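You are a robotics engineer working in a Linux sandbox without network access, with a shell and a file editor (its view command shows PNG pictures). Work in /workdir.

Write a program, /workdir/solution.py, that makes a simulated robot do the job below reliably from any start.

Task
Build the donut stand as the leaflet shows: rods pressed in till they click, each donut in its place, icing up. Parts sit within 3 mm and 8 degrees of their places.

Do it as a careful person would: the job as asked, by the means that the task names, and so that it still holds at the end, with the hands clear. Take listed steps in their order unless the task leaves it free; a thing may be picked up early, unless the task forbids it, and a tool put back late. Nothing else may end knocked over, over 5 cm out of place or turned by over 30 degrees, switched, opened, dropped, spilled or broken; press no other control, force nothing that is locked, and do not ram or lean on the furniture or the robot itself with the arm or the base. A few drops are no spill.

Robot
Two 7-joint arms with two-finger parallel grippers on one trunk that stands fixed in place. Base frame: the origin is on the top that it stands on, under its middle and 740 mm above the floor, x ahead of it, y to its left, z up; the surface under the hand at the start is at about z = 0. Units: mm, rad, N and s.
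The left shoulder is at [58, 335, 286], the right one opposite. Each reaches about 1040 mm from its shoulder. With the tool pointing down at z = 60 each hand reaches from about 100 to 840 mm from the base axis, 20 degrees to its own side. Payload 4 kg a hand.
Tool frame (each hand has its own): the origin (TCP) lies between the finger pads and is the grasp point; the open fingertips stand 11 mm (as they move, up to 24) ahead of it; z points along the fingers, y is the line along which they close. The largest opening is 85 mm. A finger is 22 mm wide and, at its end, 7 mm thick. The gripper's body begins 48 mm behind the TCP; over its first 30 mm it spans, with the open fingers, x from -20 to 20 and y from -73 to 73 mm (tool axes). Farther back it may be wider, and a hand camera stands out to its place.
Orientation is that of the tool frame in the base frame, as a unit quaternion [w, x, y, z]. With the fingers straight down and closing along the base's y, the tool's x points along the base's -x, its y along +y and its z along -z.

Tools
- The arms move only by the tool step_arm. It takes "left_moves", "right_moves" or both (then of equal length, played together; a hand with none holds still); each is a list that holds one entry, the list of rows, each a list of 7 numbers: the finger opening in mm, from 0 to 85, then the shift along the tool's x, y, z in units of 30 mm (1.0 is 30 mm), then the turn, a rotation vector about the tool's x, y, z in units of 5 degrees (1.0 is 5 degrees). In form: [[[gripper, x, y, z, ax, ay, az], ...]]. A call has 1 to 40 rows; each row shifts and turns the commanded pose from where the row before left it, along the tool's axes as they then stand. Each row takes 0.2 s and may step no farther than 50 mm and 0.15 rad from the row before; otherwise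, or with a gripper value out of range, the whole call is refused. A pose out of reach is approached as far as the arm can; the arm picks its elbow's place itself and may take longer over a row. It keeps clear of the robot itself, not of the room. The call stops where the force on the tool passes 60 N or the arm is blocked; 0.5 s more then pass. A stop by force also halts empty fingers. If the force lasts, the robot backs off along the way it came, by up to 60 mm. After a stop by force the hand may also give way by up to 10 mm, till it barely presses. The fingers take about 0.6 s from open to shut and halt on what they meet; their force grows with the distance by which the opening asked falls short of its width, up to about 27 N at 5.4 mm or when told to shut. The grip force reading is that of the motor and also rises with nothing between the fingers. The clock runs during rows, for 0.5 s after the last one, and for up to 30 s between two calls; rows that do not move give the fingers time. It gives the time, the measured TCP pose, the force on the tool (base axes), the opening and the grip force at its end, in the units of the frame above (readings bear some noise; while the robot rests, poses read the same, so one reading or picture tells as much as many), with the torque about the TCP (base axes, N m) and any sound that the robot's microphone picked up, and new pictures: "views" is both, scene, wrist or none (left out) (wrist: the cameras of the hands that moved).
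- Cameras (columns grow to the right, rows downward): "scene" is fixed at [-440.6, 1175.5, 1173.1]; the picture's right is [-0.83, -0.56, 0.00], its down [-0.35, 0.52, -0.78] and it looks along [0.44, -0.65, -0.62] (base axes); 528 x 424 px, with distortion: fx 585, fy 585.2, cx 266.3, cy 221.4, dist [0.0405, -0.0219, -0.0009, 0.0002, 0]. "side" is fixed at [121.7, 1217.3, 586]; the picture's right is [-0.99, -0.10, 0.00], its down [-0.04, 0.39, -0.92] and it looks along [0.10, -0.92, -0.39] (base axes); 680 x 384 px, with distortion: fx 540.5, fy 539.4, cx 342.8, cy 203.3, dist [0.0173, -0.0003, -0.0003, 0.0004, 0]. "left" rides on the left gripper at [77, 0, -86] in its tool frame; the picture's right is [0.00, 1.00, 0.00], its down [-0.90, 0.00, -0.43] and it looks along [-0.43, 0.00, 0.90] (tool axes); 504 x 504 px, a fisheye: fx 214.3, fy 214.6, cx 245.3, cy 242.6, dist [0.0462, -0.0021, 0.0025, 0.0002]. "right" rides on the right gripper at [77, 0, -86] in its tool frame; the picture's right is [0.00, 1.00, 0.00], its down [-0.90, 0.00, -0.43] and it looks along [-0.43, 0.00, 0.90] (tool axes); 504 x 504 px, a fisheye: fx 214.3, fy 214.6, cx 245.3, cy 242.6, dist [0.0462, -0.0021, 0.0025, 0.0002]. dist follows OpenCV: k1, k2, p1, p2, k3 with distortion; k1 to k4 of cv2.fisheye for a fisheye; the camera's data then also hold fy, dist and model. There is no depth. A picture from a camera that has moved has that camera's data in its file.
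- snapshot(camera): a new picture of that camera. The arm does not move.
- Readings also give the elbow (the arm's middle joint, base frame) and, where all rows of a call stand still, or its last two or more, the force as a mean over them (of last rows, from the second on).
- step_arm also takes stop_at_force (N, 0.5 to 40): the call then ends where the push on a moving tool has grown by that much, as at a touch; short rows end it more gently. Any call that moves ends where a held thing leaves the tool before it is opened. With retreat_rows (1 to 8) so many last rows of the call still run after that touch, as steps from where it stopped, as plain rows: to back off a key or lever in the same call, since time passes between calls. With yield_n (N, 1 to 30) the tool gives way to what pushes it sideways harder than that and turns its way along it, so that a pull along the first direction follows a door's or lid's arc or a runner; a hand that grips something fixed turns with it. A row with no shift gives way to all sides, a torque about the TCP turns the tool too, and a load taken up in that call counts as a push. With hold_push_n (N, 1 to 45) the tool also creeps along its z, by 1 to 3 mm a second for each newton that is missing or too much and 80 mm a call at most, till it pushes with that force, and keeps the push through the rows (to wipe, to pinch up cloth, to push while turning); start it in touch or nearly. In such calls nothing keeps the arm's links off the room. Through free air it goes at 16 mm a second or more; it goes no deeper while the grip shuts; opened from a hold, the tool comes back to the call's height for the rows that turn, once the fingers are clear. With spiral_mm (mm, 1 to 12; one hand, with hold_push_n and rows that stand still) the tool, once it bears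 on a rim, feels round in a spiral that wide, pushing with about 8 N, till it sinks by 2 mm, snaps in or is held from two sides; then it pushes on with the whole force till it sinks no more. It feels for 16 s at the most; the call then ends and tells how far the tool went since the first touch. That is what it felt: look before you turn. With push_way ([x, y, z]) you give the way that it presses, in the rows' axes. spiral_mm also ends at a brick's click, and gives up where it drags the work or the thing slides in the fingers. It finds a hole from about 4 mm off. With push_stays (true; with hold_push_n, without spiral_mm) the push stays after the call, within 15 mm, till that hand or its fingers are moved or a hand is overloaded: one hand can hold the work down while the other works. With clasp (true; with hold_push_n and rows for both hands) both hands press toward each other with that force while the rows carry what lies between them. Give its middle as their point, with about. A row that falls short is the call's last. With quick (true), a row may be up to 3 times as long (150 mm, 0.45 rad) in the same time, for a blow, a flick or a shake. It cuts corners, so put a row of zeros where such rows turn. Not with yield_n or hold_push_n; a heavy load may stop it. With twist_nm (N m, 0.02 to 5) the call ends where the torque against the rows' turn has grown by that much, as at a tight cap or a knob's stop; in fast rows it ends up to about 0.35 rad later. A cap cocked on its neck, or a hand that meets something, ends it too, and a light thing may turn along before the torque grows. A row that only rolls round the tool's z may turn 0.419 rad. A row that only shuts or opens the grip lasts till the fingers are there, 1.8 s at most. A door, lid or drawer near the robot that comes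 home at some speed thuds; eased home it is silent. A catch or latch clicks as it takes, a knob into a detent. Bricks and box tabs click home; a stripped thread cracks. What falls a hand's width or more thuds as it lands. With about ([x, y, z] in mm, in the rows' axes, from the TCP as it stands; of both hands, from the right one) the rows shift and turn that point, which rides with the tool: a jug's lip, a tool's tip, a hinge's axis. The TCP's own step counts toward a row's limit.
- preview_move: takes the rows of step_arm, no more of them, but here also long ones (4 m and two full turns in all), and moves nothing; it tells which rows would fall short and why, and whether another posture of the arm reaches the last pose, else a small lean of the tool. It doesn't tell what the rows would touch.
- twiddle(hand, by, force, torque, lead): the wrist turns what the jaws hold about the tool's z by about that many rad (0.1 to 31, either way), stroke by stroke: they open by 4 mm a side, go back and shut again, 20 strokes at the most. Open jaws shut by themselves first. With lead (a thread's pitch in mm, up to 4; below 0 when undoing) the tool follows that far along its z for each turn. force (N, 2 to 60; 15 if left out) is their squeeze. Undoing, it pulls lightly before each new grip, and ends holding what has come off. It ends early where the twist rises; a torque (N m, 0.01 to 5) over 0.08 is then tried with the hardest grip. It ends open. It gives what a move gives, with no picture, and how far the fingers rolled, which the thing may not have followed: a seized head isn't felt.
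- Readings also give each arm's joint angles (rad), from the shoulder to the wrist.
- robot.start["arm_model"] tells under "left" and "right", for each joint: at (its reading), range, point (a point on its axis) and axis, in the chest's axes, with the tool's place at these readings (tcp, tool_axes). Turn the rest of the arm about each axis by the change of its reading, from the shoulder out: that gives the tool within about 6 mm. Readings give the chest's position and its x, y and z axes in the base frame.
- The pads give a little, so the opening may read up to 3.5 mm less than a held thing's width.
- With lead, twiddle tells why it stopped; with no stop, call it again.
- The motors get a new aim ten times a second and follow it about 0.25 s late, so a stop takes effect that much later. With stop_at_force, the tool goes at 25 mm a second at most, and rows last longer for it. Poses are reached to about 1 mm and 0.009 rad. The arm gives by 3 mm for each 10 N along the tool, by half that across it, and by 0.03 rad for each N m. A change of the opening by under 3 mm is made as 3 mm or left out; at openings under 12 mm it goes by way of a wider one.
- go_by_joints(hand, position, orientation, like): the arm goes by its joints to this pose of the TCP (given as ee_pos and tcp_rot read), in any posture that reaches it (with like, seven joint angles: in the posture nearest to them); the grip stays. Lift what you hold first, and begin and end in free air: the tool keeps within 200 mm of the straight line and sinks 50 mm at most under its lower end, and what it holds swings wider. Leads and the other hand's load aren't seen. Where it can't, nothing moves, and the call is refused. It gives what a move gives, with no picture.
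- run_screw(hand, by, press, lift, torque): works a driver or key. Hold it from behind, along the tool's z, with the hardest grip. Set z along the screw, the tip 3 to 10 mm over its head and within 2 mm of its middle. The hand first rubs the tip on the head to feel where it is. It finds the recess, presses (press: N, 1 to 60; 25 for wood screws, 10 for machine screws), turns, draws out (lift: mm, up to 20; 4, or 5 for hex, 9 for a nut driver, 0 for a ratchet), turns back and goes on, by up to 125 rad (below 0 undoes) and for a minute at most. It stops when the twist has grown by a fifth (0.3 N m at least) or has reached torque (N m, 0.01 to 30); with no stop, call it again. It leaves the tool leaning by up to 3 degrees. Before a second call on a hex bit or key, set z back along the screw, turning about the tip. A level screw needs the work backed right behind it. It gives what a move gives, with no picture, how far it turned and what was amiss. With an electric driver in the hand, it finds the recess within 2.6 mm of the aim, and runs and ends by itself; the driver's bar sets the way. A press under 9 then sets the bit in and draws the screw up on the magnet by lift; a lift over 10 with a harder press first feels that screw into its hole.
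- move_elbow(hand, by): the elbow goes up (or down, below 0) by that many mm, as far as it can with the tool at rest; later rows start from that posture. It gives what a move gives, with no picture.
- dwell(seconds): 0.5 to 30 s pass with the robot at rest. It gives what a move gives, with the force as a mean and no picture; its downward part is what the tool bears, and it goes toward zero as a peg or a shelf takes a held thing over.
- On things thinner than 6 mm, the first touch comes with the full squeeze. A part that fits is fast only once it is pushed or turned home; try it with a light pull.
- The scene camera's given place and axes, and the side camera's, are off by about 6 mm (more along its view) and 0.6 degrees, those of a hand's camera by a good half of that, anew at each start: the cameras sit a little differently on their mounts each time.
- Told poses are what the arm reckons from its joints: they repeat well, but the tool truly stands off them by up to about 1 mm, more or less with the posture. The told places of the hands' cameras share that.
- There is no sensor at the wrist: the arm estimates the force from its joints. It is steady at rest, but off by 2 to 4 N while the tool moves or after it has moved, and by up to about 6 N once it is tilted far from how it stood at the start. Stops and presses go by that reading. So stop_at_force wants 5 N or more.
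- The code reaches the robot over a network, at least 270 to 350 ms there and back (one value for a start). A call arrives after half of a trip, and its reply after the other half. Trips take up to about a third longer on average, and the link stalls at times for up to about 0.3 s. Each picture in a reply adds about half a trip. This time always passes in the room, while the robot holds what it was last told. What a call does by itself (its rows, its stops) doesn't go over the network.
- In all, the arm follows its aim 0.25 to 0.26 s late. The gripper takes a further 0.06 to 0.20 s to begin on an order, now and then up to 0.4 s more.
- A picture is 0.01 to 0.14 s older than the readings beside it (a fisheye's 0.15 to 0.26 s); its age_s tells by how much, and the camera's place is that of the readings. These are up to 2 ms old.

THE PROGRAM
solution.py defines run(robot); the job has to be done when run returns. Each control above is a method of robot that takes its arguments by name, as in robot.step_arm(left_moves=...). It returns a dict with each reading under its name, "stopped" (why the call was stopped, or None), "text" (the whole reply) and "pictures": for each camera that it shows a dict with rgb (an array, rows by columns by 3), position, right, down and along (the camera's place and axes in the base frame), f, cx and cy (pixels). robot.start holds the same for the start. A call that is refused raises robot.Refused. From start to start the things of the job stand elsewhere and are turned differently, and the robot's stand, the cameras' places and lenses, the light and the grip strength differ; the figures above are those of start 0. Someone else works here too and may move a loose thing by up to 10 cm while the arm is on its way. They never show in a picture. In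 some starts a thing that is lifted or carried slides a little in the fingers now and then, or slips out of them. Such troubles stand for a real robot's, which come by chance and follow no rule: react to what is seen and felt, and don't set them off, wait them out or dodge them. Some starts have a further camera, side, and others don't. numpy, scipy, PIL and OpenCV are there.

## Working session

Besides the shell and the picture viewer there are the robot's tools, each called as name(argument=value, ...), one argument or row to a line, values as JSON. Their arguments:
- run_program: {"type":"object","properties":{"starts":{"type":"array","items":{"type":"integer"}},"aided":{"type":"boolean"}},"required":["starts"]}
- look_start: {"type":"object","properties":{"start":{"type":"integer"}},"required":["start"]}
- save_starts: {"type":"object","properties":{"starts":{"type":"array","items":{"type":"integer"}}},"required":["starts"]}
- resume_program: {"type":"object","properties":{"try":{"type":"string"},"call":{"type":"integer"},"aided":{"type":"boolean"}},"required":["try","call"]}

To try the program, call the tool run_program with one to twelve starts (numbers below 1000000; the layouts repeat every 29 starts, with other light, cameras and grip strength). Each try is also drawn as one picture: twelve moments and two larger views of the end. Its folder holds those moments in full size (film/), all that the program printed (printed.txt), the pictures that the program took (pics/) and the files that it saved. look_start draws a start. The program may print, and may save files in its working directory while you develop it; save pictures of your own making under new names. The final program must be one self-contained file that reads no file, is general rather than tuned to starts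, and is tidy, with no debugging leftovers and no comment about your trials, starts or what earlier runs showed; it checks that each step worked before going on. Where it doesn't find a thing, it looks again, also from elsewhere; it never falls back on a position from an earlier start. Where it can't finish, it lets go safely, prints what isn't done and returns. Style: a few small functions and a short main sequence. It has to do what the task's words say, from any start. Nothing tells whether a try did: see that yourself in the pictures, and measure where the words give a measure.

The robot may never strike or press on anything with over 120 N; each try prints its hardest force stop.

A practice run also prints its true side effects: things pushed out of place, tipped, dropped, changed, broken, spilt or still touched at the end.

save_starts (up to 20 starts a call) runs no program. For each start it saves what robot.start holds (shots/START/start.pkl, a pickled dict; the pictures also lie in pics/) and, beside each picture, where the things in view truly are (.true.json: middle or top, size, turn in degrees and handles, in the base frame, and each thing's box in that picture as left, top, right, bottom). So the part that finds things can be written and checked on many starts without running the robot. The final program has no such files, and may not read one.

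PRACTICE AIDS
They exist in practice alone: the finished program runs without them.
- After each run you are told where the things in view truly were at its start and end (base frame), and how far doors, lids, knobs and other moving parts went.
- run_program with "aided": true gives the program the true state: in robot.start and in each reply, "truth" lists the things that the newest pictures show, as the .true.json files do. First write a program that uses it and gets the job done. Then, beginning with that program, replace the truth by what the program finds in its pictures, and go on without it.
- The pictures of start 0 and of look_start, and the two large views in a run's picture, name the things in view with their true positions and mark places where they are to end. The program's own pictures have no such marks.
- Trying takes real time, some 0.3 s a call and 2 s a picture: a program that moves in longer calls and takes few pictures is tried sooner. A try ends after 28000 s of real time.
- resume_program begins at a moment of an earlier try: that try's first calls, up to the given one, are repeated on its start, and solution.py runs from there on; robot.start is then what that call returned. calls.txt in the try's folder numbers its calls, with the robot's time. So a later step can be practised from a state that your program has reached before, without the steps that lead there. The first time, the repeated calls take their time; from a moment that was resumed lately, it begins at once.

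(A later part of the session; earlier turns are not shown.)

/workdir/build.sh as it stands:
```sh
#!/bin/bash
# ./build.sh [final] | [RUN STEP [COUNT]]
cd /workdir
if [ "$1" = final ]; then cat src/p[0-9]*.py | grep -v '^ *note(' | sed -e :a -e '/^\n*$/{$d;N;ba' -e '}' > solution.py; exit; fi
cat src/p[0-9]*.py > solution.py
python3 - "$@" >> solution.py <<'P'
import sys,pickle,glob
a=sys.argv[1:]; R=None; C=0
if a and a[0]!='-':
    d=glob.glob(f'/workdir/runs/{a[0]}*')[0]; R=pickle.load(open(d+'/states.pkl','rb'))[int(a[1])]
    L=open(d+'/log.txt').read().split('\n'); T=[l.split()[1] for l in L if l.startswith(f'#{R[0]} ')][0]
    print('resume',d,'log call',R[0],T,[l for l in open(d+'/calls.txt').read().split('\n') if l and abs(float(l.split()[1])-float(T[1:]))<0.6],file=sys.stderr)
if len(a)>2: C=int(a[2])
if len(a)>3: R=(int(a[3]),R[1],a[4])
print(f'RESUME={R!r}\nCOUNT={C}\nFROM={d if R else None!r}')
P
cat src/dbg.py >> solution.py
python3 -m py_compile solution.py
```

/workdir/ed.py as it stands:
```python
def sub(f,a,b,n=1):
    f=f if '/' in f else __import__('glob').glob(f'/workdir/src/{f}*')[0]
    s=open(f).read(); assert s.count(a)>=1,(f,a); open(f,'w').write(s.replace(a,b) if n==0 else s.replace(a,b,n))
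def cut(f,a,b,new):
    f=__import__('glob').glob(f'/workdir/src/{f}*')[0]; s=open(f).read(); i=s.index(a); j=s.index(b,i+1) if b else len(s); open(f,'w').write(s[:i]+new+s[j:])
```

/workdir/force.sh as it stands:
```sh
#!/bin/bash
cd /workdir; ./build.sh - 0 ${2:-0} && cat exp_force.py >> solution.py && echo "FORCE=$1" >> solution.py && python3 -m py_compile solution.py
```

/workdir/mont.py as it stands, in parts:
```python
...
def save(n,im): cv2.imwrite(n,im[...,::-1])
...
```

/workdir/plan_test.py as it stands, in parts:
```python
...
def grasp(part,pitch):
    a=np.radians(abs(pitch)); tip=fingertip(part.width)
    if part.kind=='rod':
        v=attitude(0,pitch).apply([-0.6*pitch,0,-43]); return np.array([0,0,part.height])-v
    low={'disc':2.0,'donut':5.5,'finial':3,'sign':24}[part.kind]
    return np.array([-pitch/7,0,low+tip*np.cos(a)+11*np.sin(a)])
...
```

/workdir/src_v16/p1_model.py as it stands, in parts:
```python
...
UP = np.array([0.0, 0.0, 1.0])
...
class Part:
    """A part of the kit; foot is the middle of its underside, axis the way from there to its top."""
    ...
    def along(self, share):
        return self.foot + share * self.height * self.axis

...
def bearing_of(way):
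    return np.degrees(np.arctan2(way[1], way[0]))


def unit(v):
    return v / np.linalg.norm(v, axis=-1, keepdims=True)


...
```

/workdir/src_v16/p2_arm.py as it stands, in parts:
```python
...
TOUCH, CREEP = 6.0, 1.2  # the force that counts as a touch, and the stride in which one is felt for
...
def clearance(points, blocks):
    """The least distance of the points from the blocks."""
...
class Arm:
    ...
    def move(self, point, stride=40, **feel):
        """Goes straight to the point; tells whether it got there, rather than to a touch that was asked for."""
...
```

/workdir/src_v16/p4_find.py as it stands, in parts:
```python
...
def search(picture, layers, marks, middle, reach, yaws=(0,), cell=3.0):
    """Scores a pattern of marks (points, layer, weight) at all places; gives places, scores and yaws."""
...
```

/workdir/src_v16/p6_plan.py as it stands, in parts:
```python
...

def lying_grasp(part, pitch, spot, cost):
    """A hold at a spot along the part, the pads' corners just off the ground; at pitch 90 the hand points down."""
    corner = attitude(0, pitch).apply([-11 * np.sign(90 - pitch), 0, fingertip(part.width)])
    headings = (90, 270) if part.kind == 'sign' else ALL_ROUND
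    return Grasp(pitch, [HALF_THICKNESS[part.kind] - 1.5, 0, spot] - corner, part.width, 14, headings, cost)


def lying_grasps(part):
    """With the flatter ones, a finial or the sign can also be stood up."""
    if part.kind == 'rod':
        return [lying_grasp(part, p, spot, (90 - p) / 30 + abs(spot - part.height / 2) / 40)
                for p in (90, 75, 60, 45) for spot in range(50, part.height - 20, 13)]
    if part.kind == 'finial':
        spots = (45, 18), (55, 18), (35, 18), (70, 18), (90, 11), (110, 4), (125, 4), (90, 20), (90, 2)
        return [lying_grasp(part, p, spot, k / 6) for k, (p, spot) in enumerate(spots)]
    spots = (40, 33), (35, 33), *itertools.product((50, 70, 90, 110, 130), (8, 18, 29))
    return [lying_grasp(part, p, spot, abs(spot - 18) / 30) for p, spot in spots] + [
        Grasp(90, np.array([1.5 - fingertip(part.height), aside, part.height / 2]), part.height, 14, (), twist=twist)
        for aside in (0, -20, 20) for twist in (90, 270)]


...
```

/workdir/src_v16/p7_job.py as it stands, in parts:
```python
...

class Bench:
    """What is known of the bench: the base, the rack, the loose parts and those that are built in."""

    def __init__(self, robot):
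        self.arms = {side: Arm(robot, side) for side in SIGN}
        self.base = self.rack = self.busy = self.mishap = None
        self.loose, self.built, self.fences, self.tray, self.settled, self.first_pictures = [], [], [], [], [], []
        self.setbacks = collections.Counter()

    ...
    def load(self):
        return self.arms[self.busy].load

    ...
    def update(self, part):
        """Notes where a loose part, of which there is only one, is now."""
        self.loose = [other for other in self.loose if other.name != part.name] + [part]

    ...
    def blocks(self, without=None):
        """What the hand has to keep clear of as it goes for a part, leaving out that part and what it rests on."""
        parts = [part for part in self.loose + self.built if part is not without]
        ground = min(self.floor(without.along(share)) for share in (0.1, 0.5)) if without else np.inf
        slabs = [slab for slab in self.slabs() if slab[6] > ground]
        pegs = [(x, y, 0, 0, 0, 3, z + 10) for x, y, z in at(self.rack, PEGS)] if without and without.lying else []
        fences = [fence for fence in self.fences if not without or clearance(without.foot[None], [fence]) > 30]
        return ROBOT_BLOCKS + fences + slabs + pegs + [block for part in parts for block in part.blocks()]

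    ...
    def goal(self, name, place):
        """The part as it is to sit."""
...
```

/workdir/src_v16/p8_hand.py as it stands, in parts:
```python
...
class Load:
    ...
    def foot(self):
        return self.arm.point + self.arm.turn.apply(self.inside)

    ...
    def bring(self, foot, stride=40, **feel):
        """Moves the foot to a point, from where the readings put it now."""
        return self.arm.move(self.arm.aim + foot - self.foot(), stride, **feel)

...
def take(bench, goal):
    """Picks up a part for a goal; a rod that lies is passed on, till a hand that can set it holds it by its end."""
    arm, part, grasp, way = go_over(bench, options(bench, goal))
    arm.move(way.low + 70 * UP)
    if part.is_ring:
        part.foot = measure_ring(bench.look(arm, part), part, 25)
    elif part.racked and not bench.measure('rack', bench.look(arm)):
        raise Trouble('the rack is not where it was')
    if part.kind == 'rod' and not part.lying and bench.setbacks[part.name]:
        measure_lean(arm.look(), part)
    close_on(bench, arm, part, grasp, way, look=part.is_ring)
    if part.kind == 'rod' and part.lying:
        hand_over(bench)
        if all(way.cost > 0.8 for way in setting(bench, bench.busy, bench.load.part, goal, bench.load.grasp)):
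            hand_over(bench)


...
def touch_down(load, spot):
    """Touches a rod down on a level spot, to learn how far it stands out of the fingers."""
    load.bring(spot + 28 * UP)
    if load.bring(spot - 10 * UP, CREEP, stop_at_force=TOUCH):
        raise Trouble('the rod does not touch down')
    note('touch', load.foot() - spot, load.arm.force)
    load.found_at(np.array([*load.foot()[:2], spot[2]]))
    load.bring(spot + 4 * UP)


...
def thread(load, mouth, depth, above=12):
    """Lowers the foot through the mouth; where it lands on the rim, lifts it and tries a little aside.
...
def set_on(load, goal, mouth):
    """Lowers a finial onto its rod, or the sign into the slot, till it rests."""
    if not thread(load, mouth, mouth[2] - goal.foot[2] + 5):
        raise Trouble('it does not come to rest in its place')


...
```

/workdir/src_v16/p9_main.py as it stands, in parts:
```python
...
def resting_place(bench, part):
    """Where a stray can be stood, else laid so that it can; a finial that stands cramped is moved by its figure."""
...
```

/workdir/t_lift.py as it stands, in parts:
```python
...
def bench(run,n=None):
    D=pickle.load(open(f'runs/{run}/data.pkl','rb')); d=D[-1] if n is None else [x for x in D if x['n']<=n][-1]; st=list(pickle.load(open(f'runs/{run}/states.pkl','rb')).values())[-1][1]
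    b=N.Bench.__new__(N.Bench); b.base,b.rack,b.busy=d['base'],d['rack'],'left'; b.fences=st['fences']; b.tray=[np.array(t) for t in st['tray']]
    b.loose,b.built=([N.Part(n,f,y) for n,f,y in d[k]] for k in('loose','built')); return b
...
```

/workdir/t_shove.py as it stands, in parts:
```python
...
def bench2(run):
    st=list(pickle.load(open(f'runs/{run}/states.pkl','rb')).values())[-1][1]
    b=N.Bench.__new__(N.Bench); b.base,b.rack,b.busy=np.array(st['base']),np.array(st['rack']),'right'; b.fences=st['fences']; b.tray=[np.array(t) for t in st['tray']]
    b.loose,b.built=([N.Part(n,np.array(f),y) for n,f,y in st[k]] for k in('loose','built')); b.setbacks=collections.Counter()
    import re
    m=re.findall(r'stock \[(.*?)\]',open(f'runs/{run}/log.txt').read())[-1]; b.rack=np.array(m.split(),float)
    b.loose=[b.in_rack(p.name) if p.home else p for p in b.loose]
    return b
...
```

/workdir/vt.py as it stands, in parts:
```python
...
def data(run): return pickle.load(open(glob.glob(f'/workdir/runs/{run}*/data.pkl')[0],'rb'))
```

```bash
cd /workdir && awk '/STEP 15/{f=1} f' runs/065_start176/log.txt | cut -c1-190 | sed 's/stopped at a touch.*//' | head -110
```

```text
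#866 t1630 STEP 15 rose right
#866 t1630 take rose left 0 23 202 1.23
#867 t1632  . step l 241.3 56.9 245.6 F -0.2 0.8 -1.2 w 37.20 0.00 1.4 0.7 1.1 1.6 -0.6 1.9 -3.1 e600 
#868 t1641  . go_b l 211.1 -241.1 247.1 F 0.8 -0.2 -0.7 w 37.20 0.10 1.3 0.7 0.0 1.0 0.0 1.4 -0.4 e601 
#869 t1641  . preview every row is in reach
#870 t1643  . step l 240.7 -352.2 127.3 F 0.5 0.9 -0.6 w 37.20 0.00 1.3 1.2 0.0 0.4 -0.0 1.6 -0.4 e440 
#871 t1644  . step l 240.5 -351.7 117.7 F 0.1 1.2 1.4 w 37.20 0.00 1.3 1.2 0.0 0.4 -0.0 1.5 -0.4 e443 
#872 t1644 picture 135
#872 t1644 rack [0.78 1.67 -0.32] 0.97
#873 t1646  . step l 240.5 -351.6 117.3 F 0.8 0.5 0.2 w 37.20 0.00 1.3 1.2 0.0 0.4 -0.0 1.5 -0.4 e443 
#874 t1647  . step l 241.1 -349.7 103.5 F 1.0 1.7 -1.1 w 37.20 0.00 1.3 1.2 0.0 0.5 -0.0 1.5 -0.4 e444 
#875 t1648  . step l 241.1 -350.2 88.1 F 1.1 0.6 0.3 w 37.20 0.00 1.3 1.2 0.0 0.5 -0.0 1.4 -0.4 e440 
#876 t1650  . step l 240.2 -349.2 46.2 F 0.4 0.7 0.1 w 37.20 0.10 1.3 1.2 0.0 0.6 -0.0 1.3 -0.4 e427 
#877 t1652  . step l 240.3 -349.4 46.9 F 0.3 0.5 0.7 w 22.80 38.90 1.3 1.2 0.0 0.6 -0.0 1.3 -0.4 e428 
#878 t1653  . dwel l 240.3 -349.4 46.9 F 0.2 0.4 0.8 w 22.80 38.70 1.3 1.2 0.0 0.6 -0.0 1.3 -0.4 e428 
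#878 t1653 grip 22.80 38.70 [-0.46 0.57 -0.64]
#879 t1655  . step l 240.3 -349.5 71.8 F 1.7 -0.5 -1.0 w 22.80 38.70 1.3 1.2 0.0 0.5 -0.0 1.4 -0.4 e436 
#880 t1656  . step l 240.0 -349.0 126.3 F 0.8 0.5 -1.2 w 22.80 38.30 1.3 1.2 0.0 0.4 -0.0 1.5 -0.4 e448 
#881 t1659  . step l 211.5 -241.7 247.3 F 1.3 0.5 0.3 w 22.40 39.20 1.3 0.7 -0.0 1.0 0.0 1.4 -0.4 e600 
#881 t1659 set 202 0.69
#882 t1662  . go_b l 317.9 10.8 247.1 F -0.3 0.4 -0.7 w 22.40 38.70 0.9 0.3 0.0 1.7 -0.0 1.1 -0.7 e688 
#883 t1662  . preview every row is in reach
#884 t1664  . step l 317.8 10.9 203.0 F 0.4 0.7 -1.4 w 22.40 38.40 0.9 0.4 0.0 1.8 -0.0 1.0 -0.7 e681 
#885 t1665  . step l 317.1 11.1 169.4 F 0.5 0.7 -0.7 w 22.40 38.70 0.9 0.4 0.0 1.8 -0.0 0.9 -0.7 e674 
#886 t1665 picture 136
#886 t1665 base [0.39 0.75 -0.23] 0.96
#887 t1666  . step l 317.0 11.1 169.6 F 0.9 0.2 -1.0 w 22.40 38.60 0.9 0.4 0.0 1.8 -0.0 0.9 -0.7 e674 
#888 t1667  . step l 317.6 12.2 146.7 F 1.6 0.9 0.5 w 22.40 38.90 0.9 0.4 0.0 1.9 -0.0 0.8 -0.7 e668 
#889 t1671  . step l 318.0 11.4 130.9 F 0.5 0.8 0.1 w 22.40 38.80 0.9 0.5 0.0 1.9 -0.0 0.8 -0.7 e662 
#890 t1674  . step l 317.6 11.5 117.3 F 0.2 1.6 -0.4 w 22.40 39.30 0.9 0.5 0.0 1.9 -0.0 0.7 -0.7 e658 
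#890 t1674 tried [0.00 0.00 0.00] [-0.15 0.05 -17.60] 18.00 [0.20 1.60 -0.40]
#890 t1674 TROUBLE it does not come to rest in its place
#891 t1676  . step l 317.1 11.1 219.8 F 0.8 0.6 0.6 w 22.40 38.80 0.9 0.3 0.0 1.8 -0.0 1.1 -0.7 e684 
#892 t1678  . step l 317.8 12.1 290.3 F 0.4 0.0 -1.1 w 22.40 38.40 0.9 0.3 0.0 1.6 -0.0 1.3 -0.7 e692 
#892 t1678 set 202 1.13
#893 t1681  . go_b l 212.3 -240.5 247.6 F 0.7 1.8 -1.3 w 22.40 39.10 1.3 0.7 -0.0 1.0 0.0 1.4 -0.4 e602 
#894 t1681  . preview every row is in reach
#895 t1683  . step l 240.9 -350.4 128.2 F 0.0 0.0 -0.1 w 22.40 39.00 1.3 1.2 -0.0 0.4 0.0 1.5 -0.4 e446 
#896 t1684  . step l 240.7 -349.3 107.6 F 0.0 1.1 -0.3 w 22.40 39.00 1.3 1.2 -0.0 0.5 0.0 1.5 -0.4 e447 
#897 t1684 picture 137
#897 t1684 rack [0.12 -0.33 -0.01] 0.95
#898 t1686  . step l 240.1 -350.1 76.3 F 1.3 1.1 1.3 w 22.40 38.50 1.3 1.2 -0.0 0.5 0.0 1.4 -0.4 e439 
#899 t1690  . step l 240.5 -349.3 50.2 F 0.2 -0.1 -0.2 w 22.40 38.80 1.3 1.2 -0.0 0.6 0.0 1.3 -0.4 e428 
#900 t1694  . step l 240.6 -349.5 44.1 F 1.1 1.1 0.5 w 22.40 39.00 1.3 1.2 -0.0 0.6 0.0 1.3 -0.4 e426 stopped in row 10 (left hand): the force on the tool changed by as much as was asked
#900 t1694 tried [0.00 0.00 0.00] [0.09 -0.32 -14.80] 17 [1.10 1.10 0.50]
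#901 t1695  . step l 240.6 -349.5 44.0 F 1.2 1.0 -0.2 w 36.90 0.10 1.3 1.2 -0.0 0.6 0.0 1.3 -0.4 e426 
#902 t1696  . step l 240.2 -348.6 59.3 F 0.3 0.4 -0.3 w 36.90 0.10 1.3 1.2 -0.0 0.6 0.0 1.4 -0.4 e433 
#903 t1698  . step l 240.4 -348.4 127.3 F 0.0 0.4 -1.3 w 36.90 0.10 1.3 1.2 -0.0 0.4 0.0 1.5 -0.4 e449 
#904 t1700  . step l 211.6 -241.8 246.4 F 1.1 0.6 0.1 w 36.90 0.00 1.3 0.7 -0.0 1.0 0.0 1.4 -0.4 e600 
#905 t1709  . go_b l 149.8 819.6 350.0 F 0.9 0.9 -1.2 w 36.90 0.10 -1.4 0.5 0.0 1.1 -0.0 1.6 0.2 e665 
#906 t1712  . go_b r 330.1 -619.3 329.8 F 0.3 0.7 -0.4 w 67.70 0.10 -0.8 0.2 -0.0 1.5 0.0 1.4 0.8 e697 
#907 t1712 picture 138
#908 t1717  . go_b r 329.8 -199.7 330.8 F 0.7 1.8 0.3 w 67.70 0.10 0.2 -0.0 -0.3 1.8 -0.0 1.4 -0.4 e707 
#909 t1717 picture 139
#910 t1722  . go_b r 150.1 -820.3 350.2 F 2.8 1.8 -0.9 w 67.70 0.20 -1.4 0.5 0.0 1.1 -0.0 1.6 0.2 e664 
#911 t1728  . go_b l 330.3 219.7 329.7 F 0.7 1.8 -0.2 w 36.90 0.10 0.2 -0.0 -0.2 1.8 -0.0 1.4 -0.4 e706 
#912 t1728 picture 140
#912 t1728 base [0.61 1.71 0.01] 0.99
#912 t1728 rack [1.08 -0.85 0.29] 0.95
#912 t1728 stock [286.96 -262.68 287.25] 19
#913 t1738  . go_b l 453.7 102.1 289.8 F -0.8 1.0 -0.4 w 36.90 0.00 0.5 0.4 -0.0 1.5 0.0 1.3 2.3 e679 
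#914 t1738  . preview every row is in reach
#915 t1740  . step l 454.1 101.1 185.0 F 0.5 -0.1 0.5 w 36.90 0.10 0.5 0.5 -0.0 1.7 0.0 1.0 2.3 e662 
#916 t1740 picture 141
#917 t1742  . step l 325.8 101.7 185.1 F 0.6 0.8 -0.3 w 36.90 0.10 0.6 0.3 -0.1 2.0 0.0 0.9 2.1 e693 
#918 t1742 picture 142
#919 t1744  . step l 326.3 -26.7 185.0 F 0.7 0.7 -0.3 w 36.90 0.10 0.9 0.4 -0.1 1.7 0.0 1.0 1.8 e665 
#920 t1744 picture 143
#921 t1747  . step l 454.4 -25.5 184.6 F 0.5 0.8 -1.7 w 36.90 0.00 0.7 0.6 -0.1 1.4 0.0 1.1 2.0 e627 
#922 t1747 picture 144
#923 t1748  . step l 453.5 -25.6 220.5 F 1.1 1.2 -1.9 w 36.90 0.00 0.7 0.6 -0.1 1.3 0.0 1.2 2.0 e636 
#924 t1750  . step l 453.9 -25.6 289.9 F 0.4 0.6 -1.0 w 36.90 0.00 0.7 0.5 -0.0 1.2 0.0 1.4 2.0 e645 
#924 t1750 stray rose 0.10 [335.96 13.55 16.45] [0.26 -0.04 0.97] -83.24
#924 t1750 take rose right 24 23 180 0.87
#925 t1764  . go_b l 150.1 820.2 350.4 F 0.5 0.0 0.1 w 36.90 0.00 -1.4 0.5 0.1 1.1 -0.0 1.6 0.2 e665 
#926 t1766  . step r 150.4 -820.1 350.4 F 3.0 1.8 -0.9 w 36.40 0.10 -1.4 0.5 0.0 1.1 -0.0 1.6 0.2 e664 
#927 t1770  . go_b r 242.3 -353.2 250.2 F 1.4 1.8 1.3 w 36.40 0.10 -0.7 0.0 -0.1 2.2 -0.3 1.3 -0.6 e707 
#928 t1770  . preview every row is in reach
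#929 t1771  . step r 242.1 -353.2 130.3 F 2.7 1.0 0.8 w 36.40 0.00 -0.7 0.3 -0.1 2.4 -0.3 0.8 -0.5 e690 
#930 t1772  . step r 241.5 -353.0 120.5 F 1.2 2.3 1.5 w 36.40 0.00 -0.7 0.3 -0.1 2.4 -0.3 0.8 -0.4 e687 
#931 t1772 picture 145
#931 t1772 rack [-1.62 0.43 0.25] 0.97
#932 t1774  . step r 242.0 -354.1 120.9 F 1.7 2.2 1.2 w 36.40 0.10 -0.7 0.3 -0.1 2.4 -0.3 0.8 -0.4 e687 
#933 t1775  . step r 240.2 -353.4 105.6 F 2.0 2.4 0.8 w 36.40 0.00 -0.7 0.4 -0.1 2.4 -0.3 0.7 -0.4 e680 
#934 t1776  . step r 240.6 -353.3 90.2 F 1.3 2.3 1.8 w 36.40 0.00 -0.7 0.4 -0.1 2.4 -0.4 0.7 -0.4 e672 
#935 t1778  . step r 240.8 -353.1 50.2 F 1.7 0.1 0.9 w 36.40 0.10 -0.7 0.6 -0.2 2.5 -0.4 0.5 -0.3 e643 
#936 t1780  . step r 240.8 -353.2 50.4 F 1.7 0.0 1.1 w 22.80 38.80 -0.7 0.6 -0.2 2.5 -0.4 0.5 -0.3 e643 
#937 t1782  . dwel r 240.8 -353.2 50.4 F 1.7 0.1 1.1 w 22.80 38.70 -0.7 0.6 -0.2 2.5 -0.4 0.5 -0.3 e643 
#937 t1782 grip 22.80 38.70 [0.14 0.13 0.42]
#938 t1783  . step r 240.6 -353.9 75.3 F 1.8 0.5 0.5 w 22.80 39.10 -0.7 0.5 -0.1 2.4 -0.4 0.6 -0.4 e662 
#939 t1784  . step r 240.3 -353.8 129.9 F 1.6 1.6 0.8 w 0.00 31.40 -0.7 0.3 -0.1 2.4 -0.3 0.8 -0.4 e691 stopped in row 2 (right hand): the held thing left the tool
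#939 t1784 TROUBLE it slipped out of the fingers
#940 t1786  . step r 239.4 -354.2 220.3 F 2.7 1.7 0.4 w 0.00 31.00 -0.7 0.0 -0.1 2.2 -0.3 1.2 -0.5 e706 
#941 t1787  . step r 240.1 -353.9 290.2 F 2.2 0.5 -0.8 w 0.00 31.60 -0.7 -0.1 -0.1 2.1 -0.3 1.5 -0.6 e706 
#942 t1792  . go_b r 259.8 -470.0 330.4 F 0.5 1.8 -0.5 w 0.00 31.00 -0.6 -0.2 0.0 1.9 0.0 1.4 0.6 e702 
#943 t1792 picture 146
#944 t1798  . go_b r 259.7 -49.5 330.0 F -0.1 1.6 -0.2 w 0.00 31.40 0.9 0.1 -0.1 1.7 0.0 1.4 -1.0 e705 
#945 t1798 picture 147
#946 t1805  . go_b r 149.5 -820.1 349.8 F 2.5 2.4 0.5 w 0.00 31.40 -1.4 0.5 0.0 1.1 -0.0 1.6 0.2 e664 
#947 t1809  . go_b l 260.2 369.7 329.4 F 0.7 1.0 -1.5 w 36.90 0.00 -0.2 -0.3 0.0 2.0 -0.0 1.4 0.2 e693 
#948 t1809 picture 148
#948 t1809 base [1.03 -2.28 0.41] 0.91
#948 t1809 rack [0.33 0.22 0.08] 1.00
#948 t1809 stock [285.33 -262.25 287.50] 19
#949 t1815  . go_b l 149.3 820.0 349.2 F 1.9 0.3 -1.4 w 36.90 0.10 -1.4 0.5 0.1 1.1 -0.0 1.6 0.2 e664 
#950 t1824  . go_b r 366.5 -277.8 290.4 F 0.7 1.4 -0.3 w 0.00 31.40 1.6 0.3 1.8 1.9 -0.3 1.3 -2.5 e686 
#951 t1824  . preview every row is in reach
#952 t1826  . step r 367.1 -279.0 184.7 F 0.0 1.6 -0.1 w 0.00 31.90 1.2 0.4 1.4 2.1 -0.5 1.0 -2.3 e668 
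#953 t1826 picture 149
#954 t1828  . step r 239.2 -277.5 185.2 F 0.2 1.2 0.8 w 0.00 31.20 2.0 0.4 2.2 2.4 -0.4 1.0 -2.3 e666 
```

```bash
cd /workdir && for f in runs/065_*/log.txt runs/05[24]_*/log.txt; do echo -n "$(echo $f | cut -c6-17) "; awk '/STEP 1[5-8]/{f=1; printf "| %s ", $5} f&&/ tried /{gsub(/\]/,"",$9); printf "%s ", $9}' $f; echo; done; awk '/STEP 15/{f=1} f' runs/065_start176/log.txt | grep -v " \. \|picture\|stock\|rack \[\|base \[" | sed -n '12,60p' | cut -c1-120; grep -B5 "TROUBLE the fingers met" runs/065_start176/log.txt | head -8 | cut -c1-200
cat > pv.py <<'E'
import pickle,sys
from PIL import Image
D=pickle.load(open(f'/workdir/runs/{sys.argv[1]}/data.pkl','rb')); ks=list(map(int,sys.argv[2:]))
im=Image.new('RGB',(504*min(3,len(ks)),504*((len(ks)+2)//3)))
for i,k in enumerate(ks): im.paste(Image.fromarray(D[k]['pic']['rgb']),(504*(i%3),504*(i//3)))
im.save('/workdir/v/pv.png')
E
python3 pv.py 065_start176 135 136 137 149 150 151
```

```text
065_start168 | rose -13.30 | horseshoe -13.30 | trophy -12.90 | sign -0.00 0.00 -16.10 
065_start169 | rose -13.10 | horseshoe -12.90 | trophy -12.90 | sign -0.42 -15.81 
065_start170 | rose -13.19 | horseshoe -12.80 | trophy -12.90 | sign -16.37 
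065_start171 | rose -12.60 | horseshoe -13.00 | trophy -12.80 | sign -15.78 
065_start172 | rose -2.00 -13.00 | horseshoe -12.90 | trophy -12.80 | sign 0.16 -15.43 
065_start173 | rose -13.20 | horseshoe -13.10 | trophy -13.11 | sign -16.09 
065_start174 | rose -13.11 | horseshoe -13.40 | trophy -2.48 -13.28 | sign -15.89 
065_start175 | rose -12.70 | horseshoe -13.30 | trophy -13.21 | sign -12.41 
065_start176 | rose -17.60 -14.80 
065_start177 | rose -12.90 | horseshoe -13.00 | trophy -13.00 | sign -15.80 
052_start115 
052_start116 
052_start117 
052_start118 
054_start119 
054_start120 
054_start121 
054_start122 
#939 t1784 TROUBLE it slipped out of the fingers
#961 t1837 stray rose 0.89 [198.54 -433.64 18.51] [0.62 -0.74 -0.27] -137.59
#961 t1837 take rose right 45 23 0 1.11
#970 t1871 TROUBLE the fingers met something
#992 t1928 stray rose 0.85 [196.63 -432.18 9.11] [0.63 -0.78 -0.05] -141.05
#992 t1928 take rose right 35 0 0 0.90
#1001 t1963 drag [-34.96 -28.33 0.00] [3.40 1.40 3.20] [-4.84 -3.61 -0.27]
#1015 t1990 stray rose 0.91 [192.60 -439.90 11.30] [0.76 -0.64 -0.15] -133.34
#1015 t1990 take rose right 45 23 0 1.22
#1024 t2025 TROUBLE the fingers met something
#1046 t2081 stray rose 0.90 [193.64 -438.46 16.07] [0.72 -0.65 -0.24] -136.51
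#1046 t2081 take rose right 35 0 180 0.55
#1053 t2110 drag [42.43 -14.98 0.00] [4.90 1.90 3.50] [11.95 -4.71 19.43]
#1067 t2136 stray rose 0.97 [193.10 -438.07 14.29] [0.76 -0.62 -0.18] -130.15
#1067 t2136 take rose right 45 23 0 1.25
#1076 t2171 TROUBLE the fingers met something
#1098 t2224 stray rose 0.91 [193.62 -439.03 15.85] [0.73 -0.64 -0.23] -134.39
#1098 t2224 take rose right 35 0 180 0.55
#1105 t2254 drag [42.65 -14.36 0.00] [1.80 1.50 2.70] [31.50 -11.20 19.13]
#1119 t2281 stray rose 0.90 [194.90 -435.91 17.12] [0.67 -0.69 -0.26] -139.33
#1119 t2281 take rose right 45 23 0 1.17
#1128 t2316 TROUBLE the fingers met something
#1150 t2370 stray rose 0.92 [193.43 -438.46 15.48] [0.73 -0.65 -0.20] -133.84
#1150 t2370 take rose right 20 0 270 0.47
#1159 t2401 drag [-44.92 -2.66 0.00] [0.90 3.50 1.40] [-2.82 -0.13 4.59]
#1173 t2427 stray rose 0.92 [195.00 -439.07 14.56] [0.76 -0.61 -0.23] -129.30
#1173 t2427 take rose right 45 23 0 1.24
#1182 t2460 TROUBLE the fingers met something
#1204 t2518 stray rose 0.91 [192.94 -439.51 13.64] [0.75 -0.63 -0.20] -132.96
#1204 t2518 take rose right 20 0 270 0.47
#1213 t2550 drag [-44.84 -3.79 0.00] [2.70 2.10 2.50] [-44.49 -2.31 1.49]
#1227 t2576 stray rose 0.95 [183.45 -438.59 13.78] [0.66 -0.72 -0.21] -137.63
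#1227 t2576 take rose right 45 23 0 1.14
#1236 t2598 TROUBLE the fingers met something
#1258 t2650 stray rose 0.92 [183.86 -438.26 15.71] [0.65 -0.72 -0.24] -137.78
#1258 t2650 take rose right 20 0 270 0.46
#1266 t2681 drag [-44.95 2.22 0.00] [-0.20 2.60 4.40] [-2.87 0.62 7.99]
#1280 t2706 stray rose 0.92 [183.40 -438.62 14.91] [0.66 -0.72 -0.21] -137.55
#1280 t2706 take rose right 45 23 0 1.13
#1289 t2727 TROUBLE the fingers met something
#1311 t2779 stray rose 0.92 [183.37 -438.95 13.13] [0.66 -0.73 -0.20] -137.79
#1311 t2779 take rose right 20 0 270 0.45
#1319 t2812 drag [-44.94 2.33 0.00] [0.80 1.80 -0.40] [-44.51 3.07 8.09]
#1333 t2838 stray rose 0.94 [184.54 -437.88 15.19] [0.64 -0.73 -0.23] -138.98
#1333 t2838 take rose right 45 23 0 1.12
#1342 t2861 TROUBLE the fingers met something
#966 t1867  . step r 210.3 -448.6 98.2 F 3.6 0.1 0.6 w 36.90 0.10 -1.2 1.0 -0.6 1.8 0.2 1.5 2.7 e503 
#967 t1868  . step r 210.4 -448.5 97.9 F 3.7 0.1 0.6 w 36.90 0.00 -1.2 1.0 -0.6 1.8 0.2 1.5 2.7 e502 
#968 t1869  . step r 210.6 -448.5 83.2 F 3.9 2.0 1.6 w 36.90 0.10 -1.2 1.1 -0.6 1.8 0.2 1.5 2.7 e490 
#969 t1870  . step r 210.8 -448.6 74.9 F 0.0 4.7 21.7 w 36.90 0.10 -1.2 1.1 -0.6 1.8 0.2 1.4 2.7 e498 
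#970 t1871  . step r 210.5 -448.7 73.9 F 3.2 0.5 2.8 w 36.90 0.00 -1.2 1.0 -0.6 1.8 0.2 1.4 2.7 e502 stopped in row 1 (right hand): the force on the tool changed by as much as was asked
#970 t1871 TROUBLE the fingers met something
--
#1020 t2020  . step r 206.7 -451.5 92.7 F 3.0 0.7 0.8 w 36.90 0.00 -1.1 1.0 -0.6 1.9 0.3 1.4 2.7 e524 
```

View /workdir/v/pv.png

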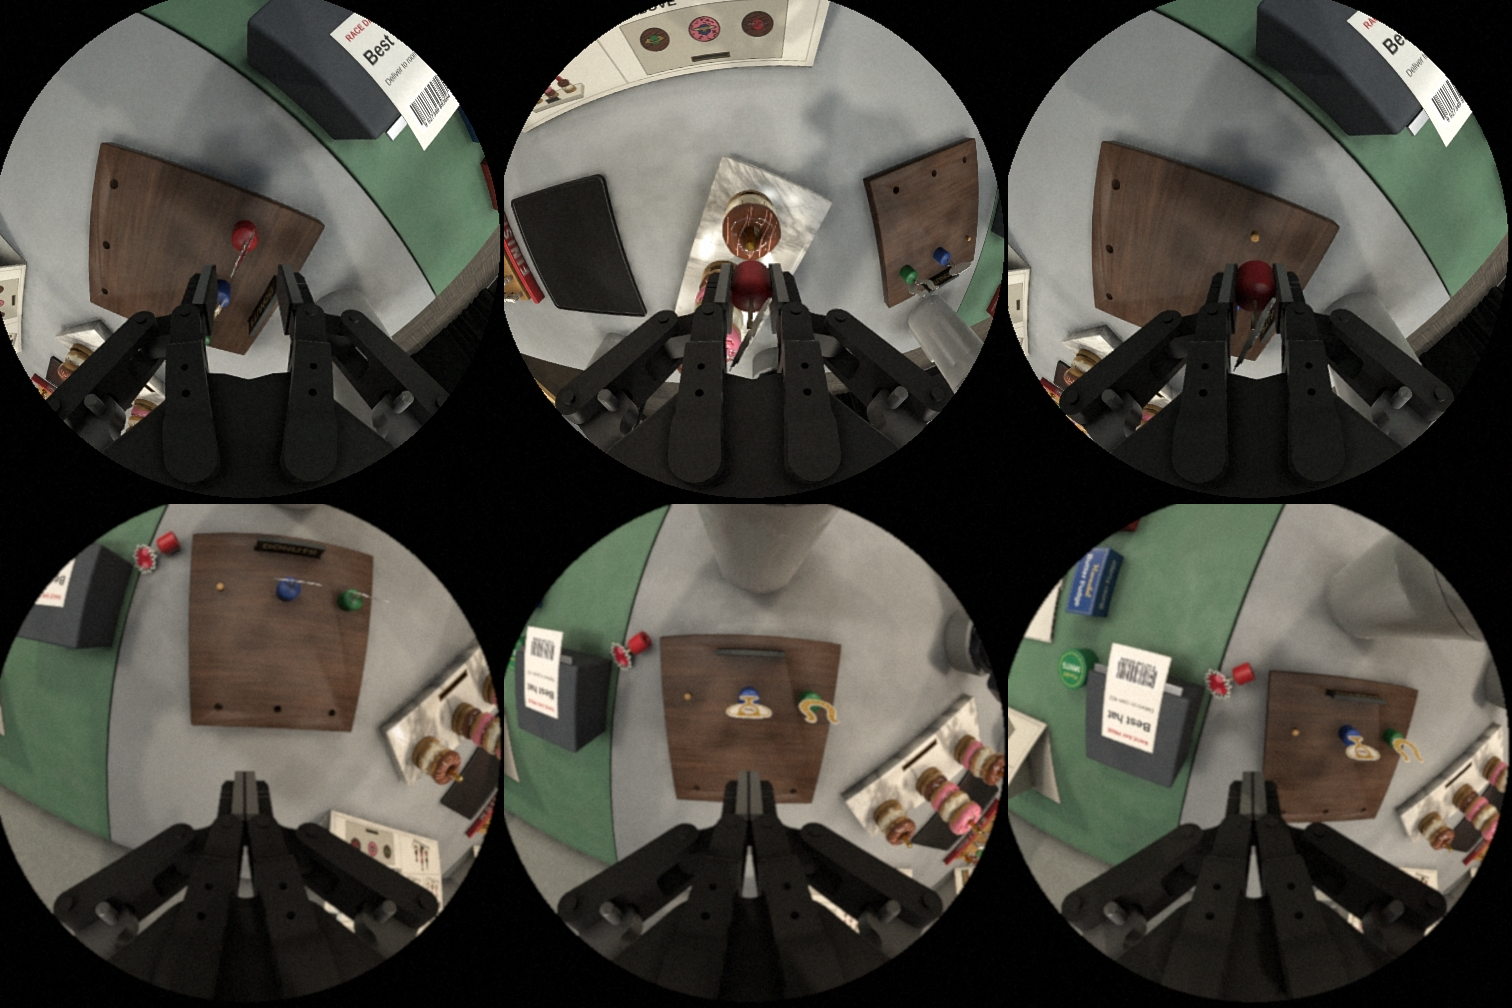

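```bash
cd /workdir && cat runs/056_start130/printed.txt; grep -h "come to rest" runs/*/printed.txt | sort | uniq -c; grep -l "come to rest" runs/*/printed.txt; python3 - <<'E'
import pickle
from PIL import Image
D=pickle.load(open('/workdir/runs/065_start176/data.pkl','rb'))
im=Image.new('RGB',(1500,750))
for i,k in enumerate((136,137)): im.paste(Image.fromarray(D[k]['pic']['rgb']).crop((172,190,322,390)).resize((562,750),Image.BICUBIC),(562*i,0))
im.save('/workdir/v/pv.png')
E
awk '/STEP 2 /{f=1} /STEP 3 /{f=0} f' runs/065_start176/log.txt | tail -22 | cut -c1-170
```

```text
The medium rod (left): the right hand did not get to [211. -58. 162.] (out of reach).
The disc (middle): it is not where it should be.
The rose (right): it does not come to rest in its place.
The donut stand is built.
      2 The rose (right): it does not come to rest in its place.
runs/056_start130/printed.txt
runs/065_start176/printed.txt
#163 t355  . step r 319.2 10.9 136.2 F 0.5 0.1 0.4 w 8.00 38.50 1.1 0.5 0.2 1.8 -0.1 0.8 2.9 e657 
#164 t356  . step r 310.7 22.7 108.0 F 1.2 0.6 0.0 w 8.00 39.00 1.0 0.5 0.1 1.8 -0.1 0.8 2.8 e646 
#165 t363  . step r 311.0 23.1 80.5 F 1.2 2.4 1.3 w 8.00 39.00 1.0 0.6 0.1 1.9 -0.1 0.7 2.8 e634 stopped in row 27 (right hand): the force on the tool changed by as much 
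#165 t363 touch [0.32 0.02 0.00] [1.20 2.40 1.30]
#166 t364  . step r 311.1 23.0 84.7 F 0.6 2.2 -0.7 w 8.00 38.80 1.0 0.6 0.1 1.9 -0.1 0.7 2.8 e636 
#167 t364 picture 25
#167 t364 foot [-0.94 -0.01 0.00] 1.00
#168 t365  . step r 318.0 11.2 84.2 F 0.5 1.9 0.8 w 8.00 39.30 0.9 0.6 0.0 1.9 -0.0 0.7 2.8 e638 
#169 t368  . step r 319.1 10.6 75.6 F 1.3 1.5 1.2 w 8.00 38.70 0.9 0.6 0.0 1.9 -0.0 0.7 2.8 e634 
#170 t371  . step r 319.3 10.9 65.7 F 0.2 2.6 2.5 w 8.00 39.00 0.9 0.6 -0.0 1.9 0.0 0.6 2.7 e629 stopped in row 12 (right hand): the force on the tool changed by as much 
#170 t371 tried [0.00 0.00 0.00] [0.22 0.12 -14.80] 19.00 [0.20 2.60 2.50]
#171 t372  . step r 319.4 10.8 65.6 F -0.9 2.5 7.8 w 8.00 38.70 0.9 0.6 -0.0 1.9 0.0 0.6 2.7 e629 
#172 t373  . step r 319.5 11.1 65.3 F -1.8 1.5 13.8 w 8.00 38.20 0.9 0.6 -0.0 1.9 0.0 0.6 2.7 e629 heard: snap
#172 t373 pressed [319.50 11.10 65.30] [-1.80 1.50 13.80]
#173 t374  . step r 318.8 11.4 64.5 F 1.5 2.8 -0.9 w 8.00 38.60 0.9 0.6 -0.0 1.9 0.0 0.6 2.7 e628 
#174 t376  . step r 319.1 11.2 65.2 F 1.7 1.5 0.8 w 38.40 0.10 0.9 0.6 -0.0 1.9 0.0 0.6 2.7 e629 
#175 t377  . step r 318.9 11.1 80.3 F 0.9 1.4 1.3 w 38.40 0.10 0.9 0.6 -0.0 1.9 0.0 0.7 2.7 e636 
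#176 t379  . step r 319.9 11.1 232.2 F 0.2 0.8 0.7 w 38.40 0.10 0.9 0.4 -0.0 1.7 0.0 1.1 2.7 e680 
#177 t379 picture 26
#177 t379 base [0.31 -0.41 0.00] 0.96
#178 t380  . step r 319.7 10.9 231.6 F 0.2 0.7 0.6 w 38.40 0.10 0.9 0.4 -0.0 1.7 0.0 1.1 2.7 e680 
#179 t382  . step r 318.1 10.4 276.8 F 0.1 1.2 0.0 w 38.40 0.10 0.9 0.3 -0.1 1.6 0.0 1.2 2.7 e686 
```

View /workdir/v/pv.png

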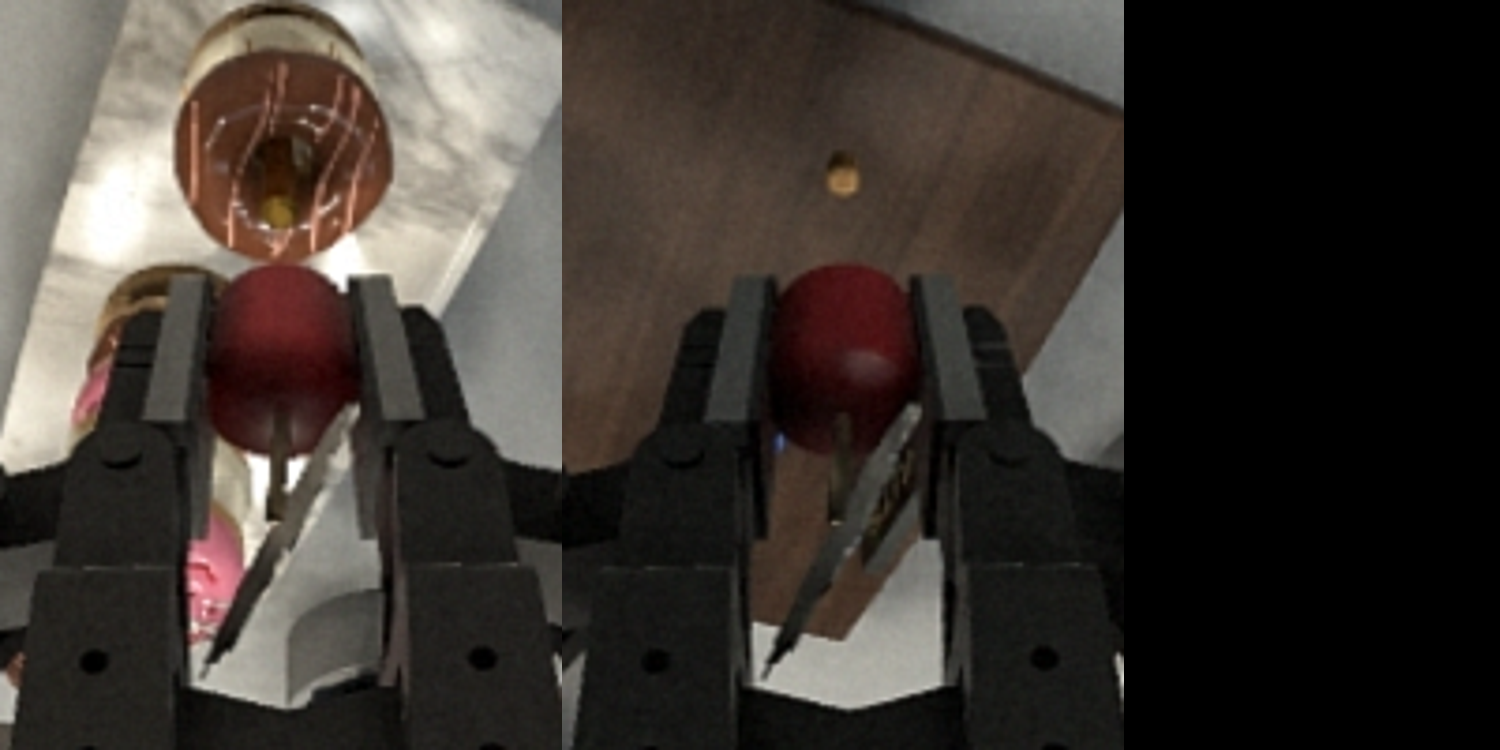

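```bash
cd /workdir && python3 - <<'E'
import glob,re,numpy as np
T=[];F=[];G=[];S=[]
for f in sorted(glob.glob('runs/*/log.txt')):
    step=None; trouble=False
    for l in open(f):
        if 'STEP' in l: step=l.split()[4]; trouble=False
        if 'TROUBLE' in l: trouble=True
        if trouble: continue
        m=re.search(r' touch \[(.*?)\]',l)
        if m: T.append(float(m[1].split()[2]))
        m=re.search(r' foot \[(.*?)\]',l)
        if m: F.append(float(m[1].split()[0]))
        m=re.search(r' sighted (\S+)',l)
        if m: S.append(float(m[1]))
        m=re.search(r' tried \[.*?\] \[(.*?)\]',l)
        if m and step in('rose','trophy','horseshoe','sign'):
            z=float(m[1].split()[2])
            if z<-6: G.append(round(z+(16 if step=='sign' else 13),1))
for n,a in (('rod z',T),('rod x',F),('finial z',G),('donut x',S)):
    a=np.array(a); print(n,len(a),np.median(a),sorted(a[abs(a-np.median(a))>2.2].round(1).tolist()))
E
```

```text
rod z 248 0.0 [-3.5, 2.3, 11.9, 12.6, 17.6, 24.6, 26.7]
rod x 246 0.49 [-3.2, -2.9, -2.8, -2.4, -2.3, -2.1, -2.1, -2.0, -1.9, -1.9, -1.9, -1.8, 2.9]
finial z 138 0.0 [-4.6, 2.9, 3.5, 3.5, 3.6, 4.0, 4.2, 4.3, 4.4, 4.7, 4.7, 5.0, 6.7, 6.8]
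donut x 474 -1.2650000000000001 [-5.1, -4.7, -4.2, -4.1, 1.0, 1.1, 1.4, 1.5, 1.5]
```

```bash
cd /workdir && python3 - <<'E'
from ed import *
sub('p8','''    """Lowers a finial onto its rod, or the sign into the slot, till it rests."""
    if not thread(load, mouth, mouth[2] - goal.foot[2] + 5):''','''    """Lowers a finial onto its rod, or the sign into the slot, till it rests; it may have slid up in the fingers."""
    if not thread(load, mouth, mouth[2] - goal.foot[2] + 10):''')
sub('p8',"load.bring(spot - 10 * UP, CREEP","load.bring(spot - 22 * UP, CREEP")
sub('p7','''        fences = [fence for fence in self.fences if not without or clearance(without.foot[None], [fence]) > 30]
''','''        fences = [set_back(fence, without) for fence in self.fences]
''')
sub('p7','''class Bench:''','''def set_back(fence, part):
    """A fence stands for the unknown things beside the kit; it leaves room for an upright hand at a part there."""
    if not part or clearance(part.foot[None], [fence]) > 30:
        return fence
    x, y, yaw, length, width, *_ = fence
    return x, part.along(0.5)[1] + np.copysign(width + 72, y - part.foot[1]), yaw, length, width, 0, 120


class Bench:''')
sub('p8','''    arm.move(way.low + 70 * UP)
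    if part.is_ring:''','''    bench.setbacks[part.name, arm.side, grasp.pitch] += 2 * part.lying  # another attempt is to use another hold
    arm.move(way.low + 70 * UP)
    if part.is_ring:''')
E
./build.sh - 0 0
cat > t_fin.py <<'E'
from t_shove import *
def go(b,ch):
    print('   choices',len(ch),[(round(c,1),s,g.pitch,w.heading) for c,s,p,g,w in sorted(ch,key=lambda c:c[0])[:4]]); raise Stop
N.go_over=go
for m,ax,yaw in (((198.5,-433.6,18.5),(.62,-.74,-.27),0),((183.4,-438.6,14),(.66,-.72,-.21),0)):
    b=bench2('065_start176'); print(b.fences); ax=N.unit(np.array(ax)); part=N.Part('rose',np.array(m)-11*ax,N.bearing_of(ax),ax); b.update(part)
    print([N.set_back(f,part) for f in b.fences]); t=time.time()
    pl=N.resting_place(b,part); print(pl and (pl.foot,pl.lying,pl.yaw),time.time()-t)
    try: N.take(b,pl)
    except Stop: pass
E
python3 t_fin.py
```

```text
[(300.0, 704.5, 0.0, 500.0, 200.0, 0.0, 100.0), (300.0, -631.2416280966647, 0.0, 500.0, 200.0, 0.0, 70.0)]
[(300.0, 704.5, 0.0, 500.0, 200.0, 0.0, 100.0), (300.0, np.float64(-721.4711631672233), 0.0, 500.0, 200.0, 0, 120)]
(array([266., 350.,  17.]), np.True_, 315) 10.641197443008423
   choices 2 [(np.float64(2.9), 'right', 90, 0), (np.float64(5.4), 'right', 90, 0)]
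[(300.0, 704.5, 0.0, 500.0, 200.0, 0.0, 100.0), (300.0, -631.2416280966647, 0.0, 500.0, 200.0, 0.0, 70.0)]
[(300.0, 704.5, 0.0, 500.0, 200.0, 0.0, 100.0), (300.0, np.float64(-726.0947269892856), 0.0, 500.0, 200.0, 0, 120)]
None 2.5174851417541504Traceback (most recent call last):
  File "/workdir/t_fin.py", line 9, in <module>
    try: N.take(b,pl)
         ~~~~~~^^^^^^
  File "/workdir/solution.py", line 1375, in take
    arm, part, grasp, way = go_over(bench, options(bench, goal))
                                           ~~~~~~~^^^^^^^^^^^^^
  File "/workdir/solution.py", line 1202, in options
    parts, found = [part for part in bench.loose if part.name == goal.name], []
                                                                 ^^^^^^^^^
AttributeError: 'NoneType' object has no attribute 'name'
```

```bash
cd /workdir && python3 - <<'E'
from ed import *
sub('p6',"def lying_grasp(part, pitch, spot, cost):","def lying_grasp(part, pitch, spot, cost, twist=0):")
sub('p6',"part.width, 14, headings, cost)","part.width, 14, headings, cost, twist)")
sub('p6',"""        return [lying_grasp(part, p, spot, k / 6) for k, (p, spot) in enumerate(spots)]
""","""        return [lying_grasp(part, p, spot, k / 6, twist)
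                for k, (p, spot) in enumerate(spots) for twist in (0, 180) if p >= 90 or not twist]
""")
E
./build.sh - 0 0; python3 t_fin.py | grep -v "^\["; ./force.sh "{'finial':1,'sign':1}" 0
```

```text
(array([266., 350.,  17.]), np.True_, 315) 14.558155536651611
   choices 2 [(np.float64(2.9), 'right', 90, 0), (np.float64(5.4), 'right', 90, 0)]
None 3.7665085792541504
Traceback (most recent call last):
  File "/workdir/t_fin.py", line 9, in <module>
    try: N.take(b,pl)
         ~~~~~~^^^^^^
  File "/workdir/solution.py", line 1376, in take
    arm, part, grasp, way = go_over(bench, options(bench, goal))
                                           ~~~~~~~^^^^^^^^^^^^^
  File "/workdir/solution.py", line 1203, in options
    parts, found = [part for part in bench.loose if part.name == goal.name], []
                                                                 ^^^^^^^^^
AttributeError: 'NoneType' object has no attribute 'name'
```

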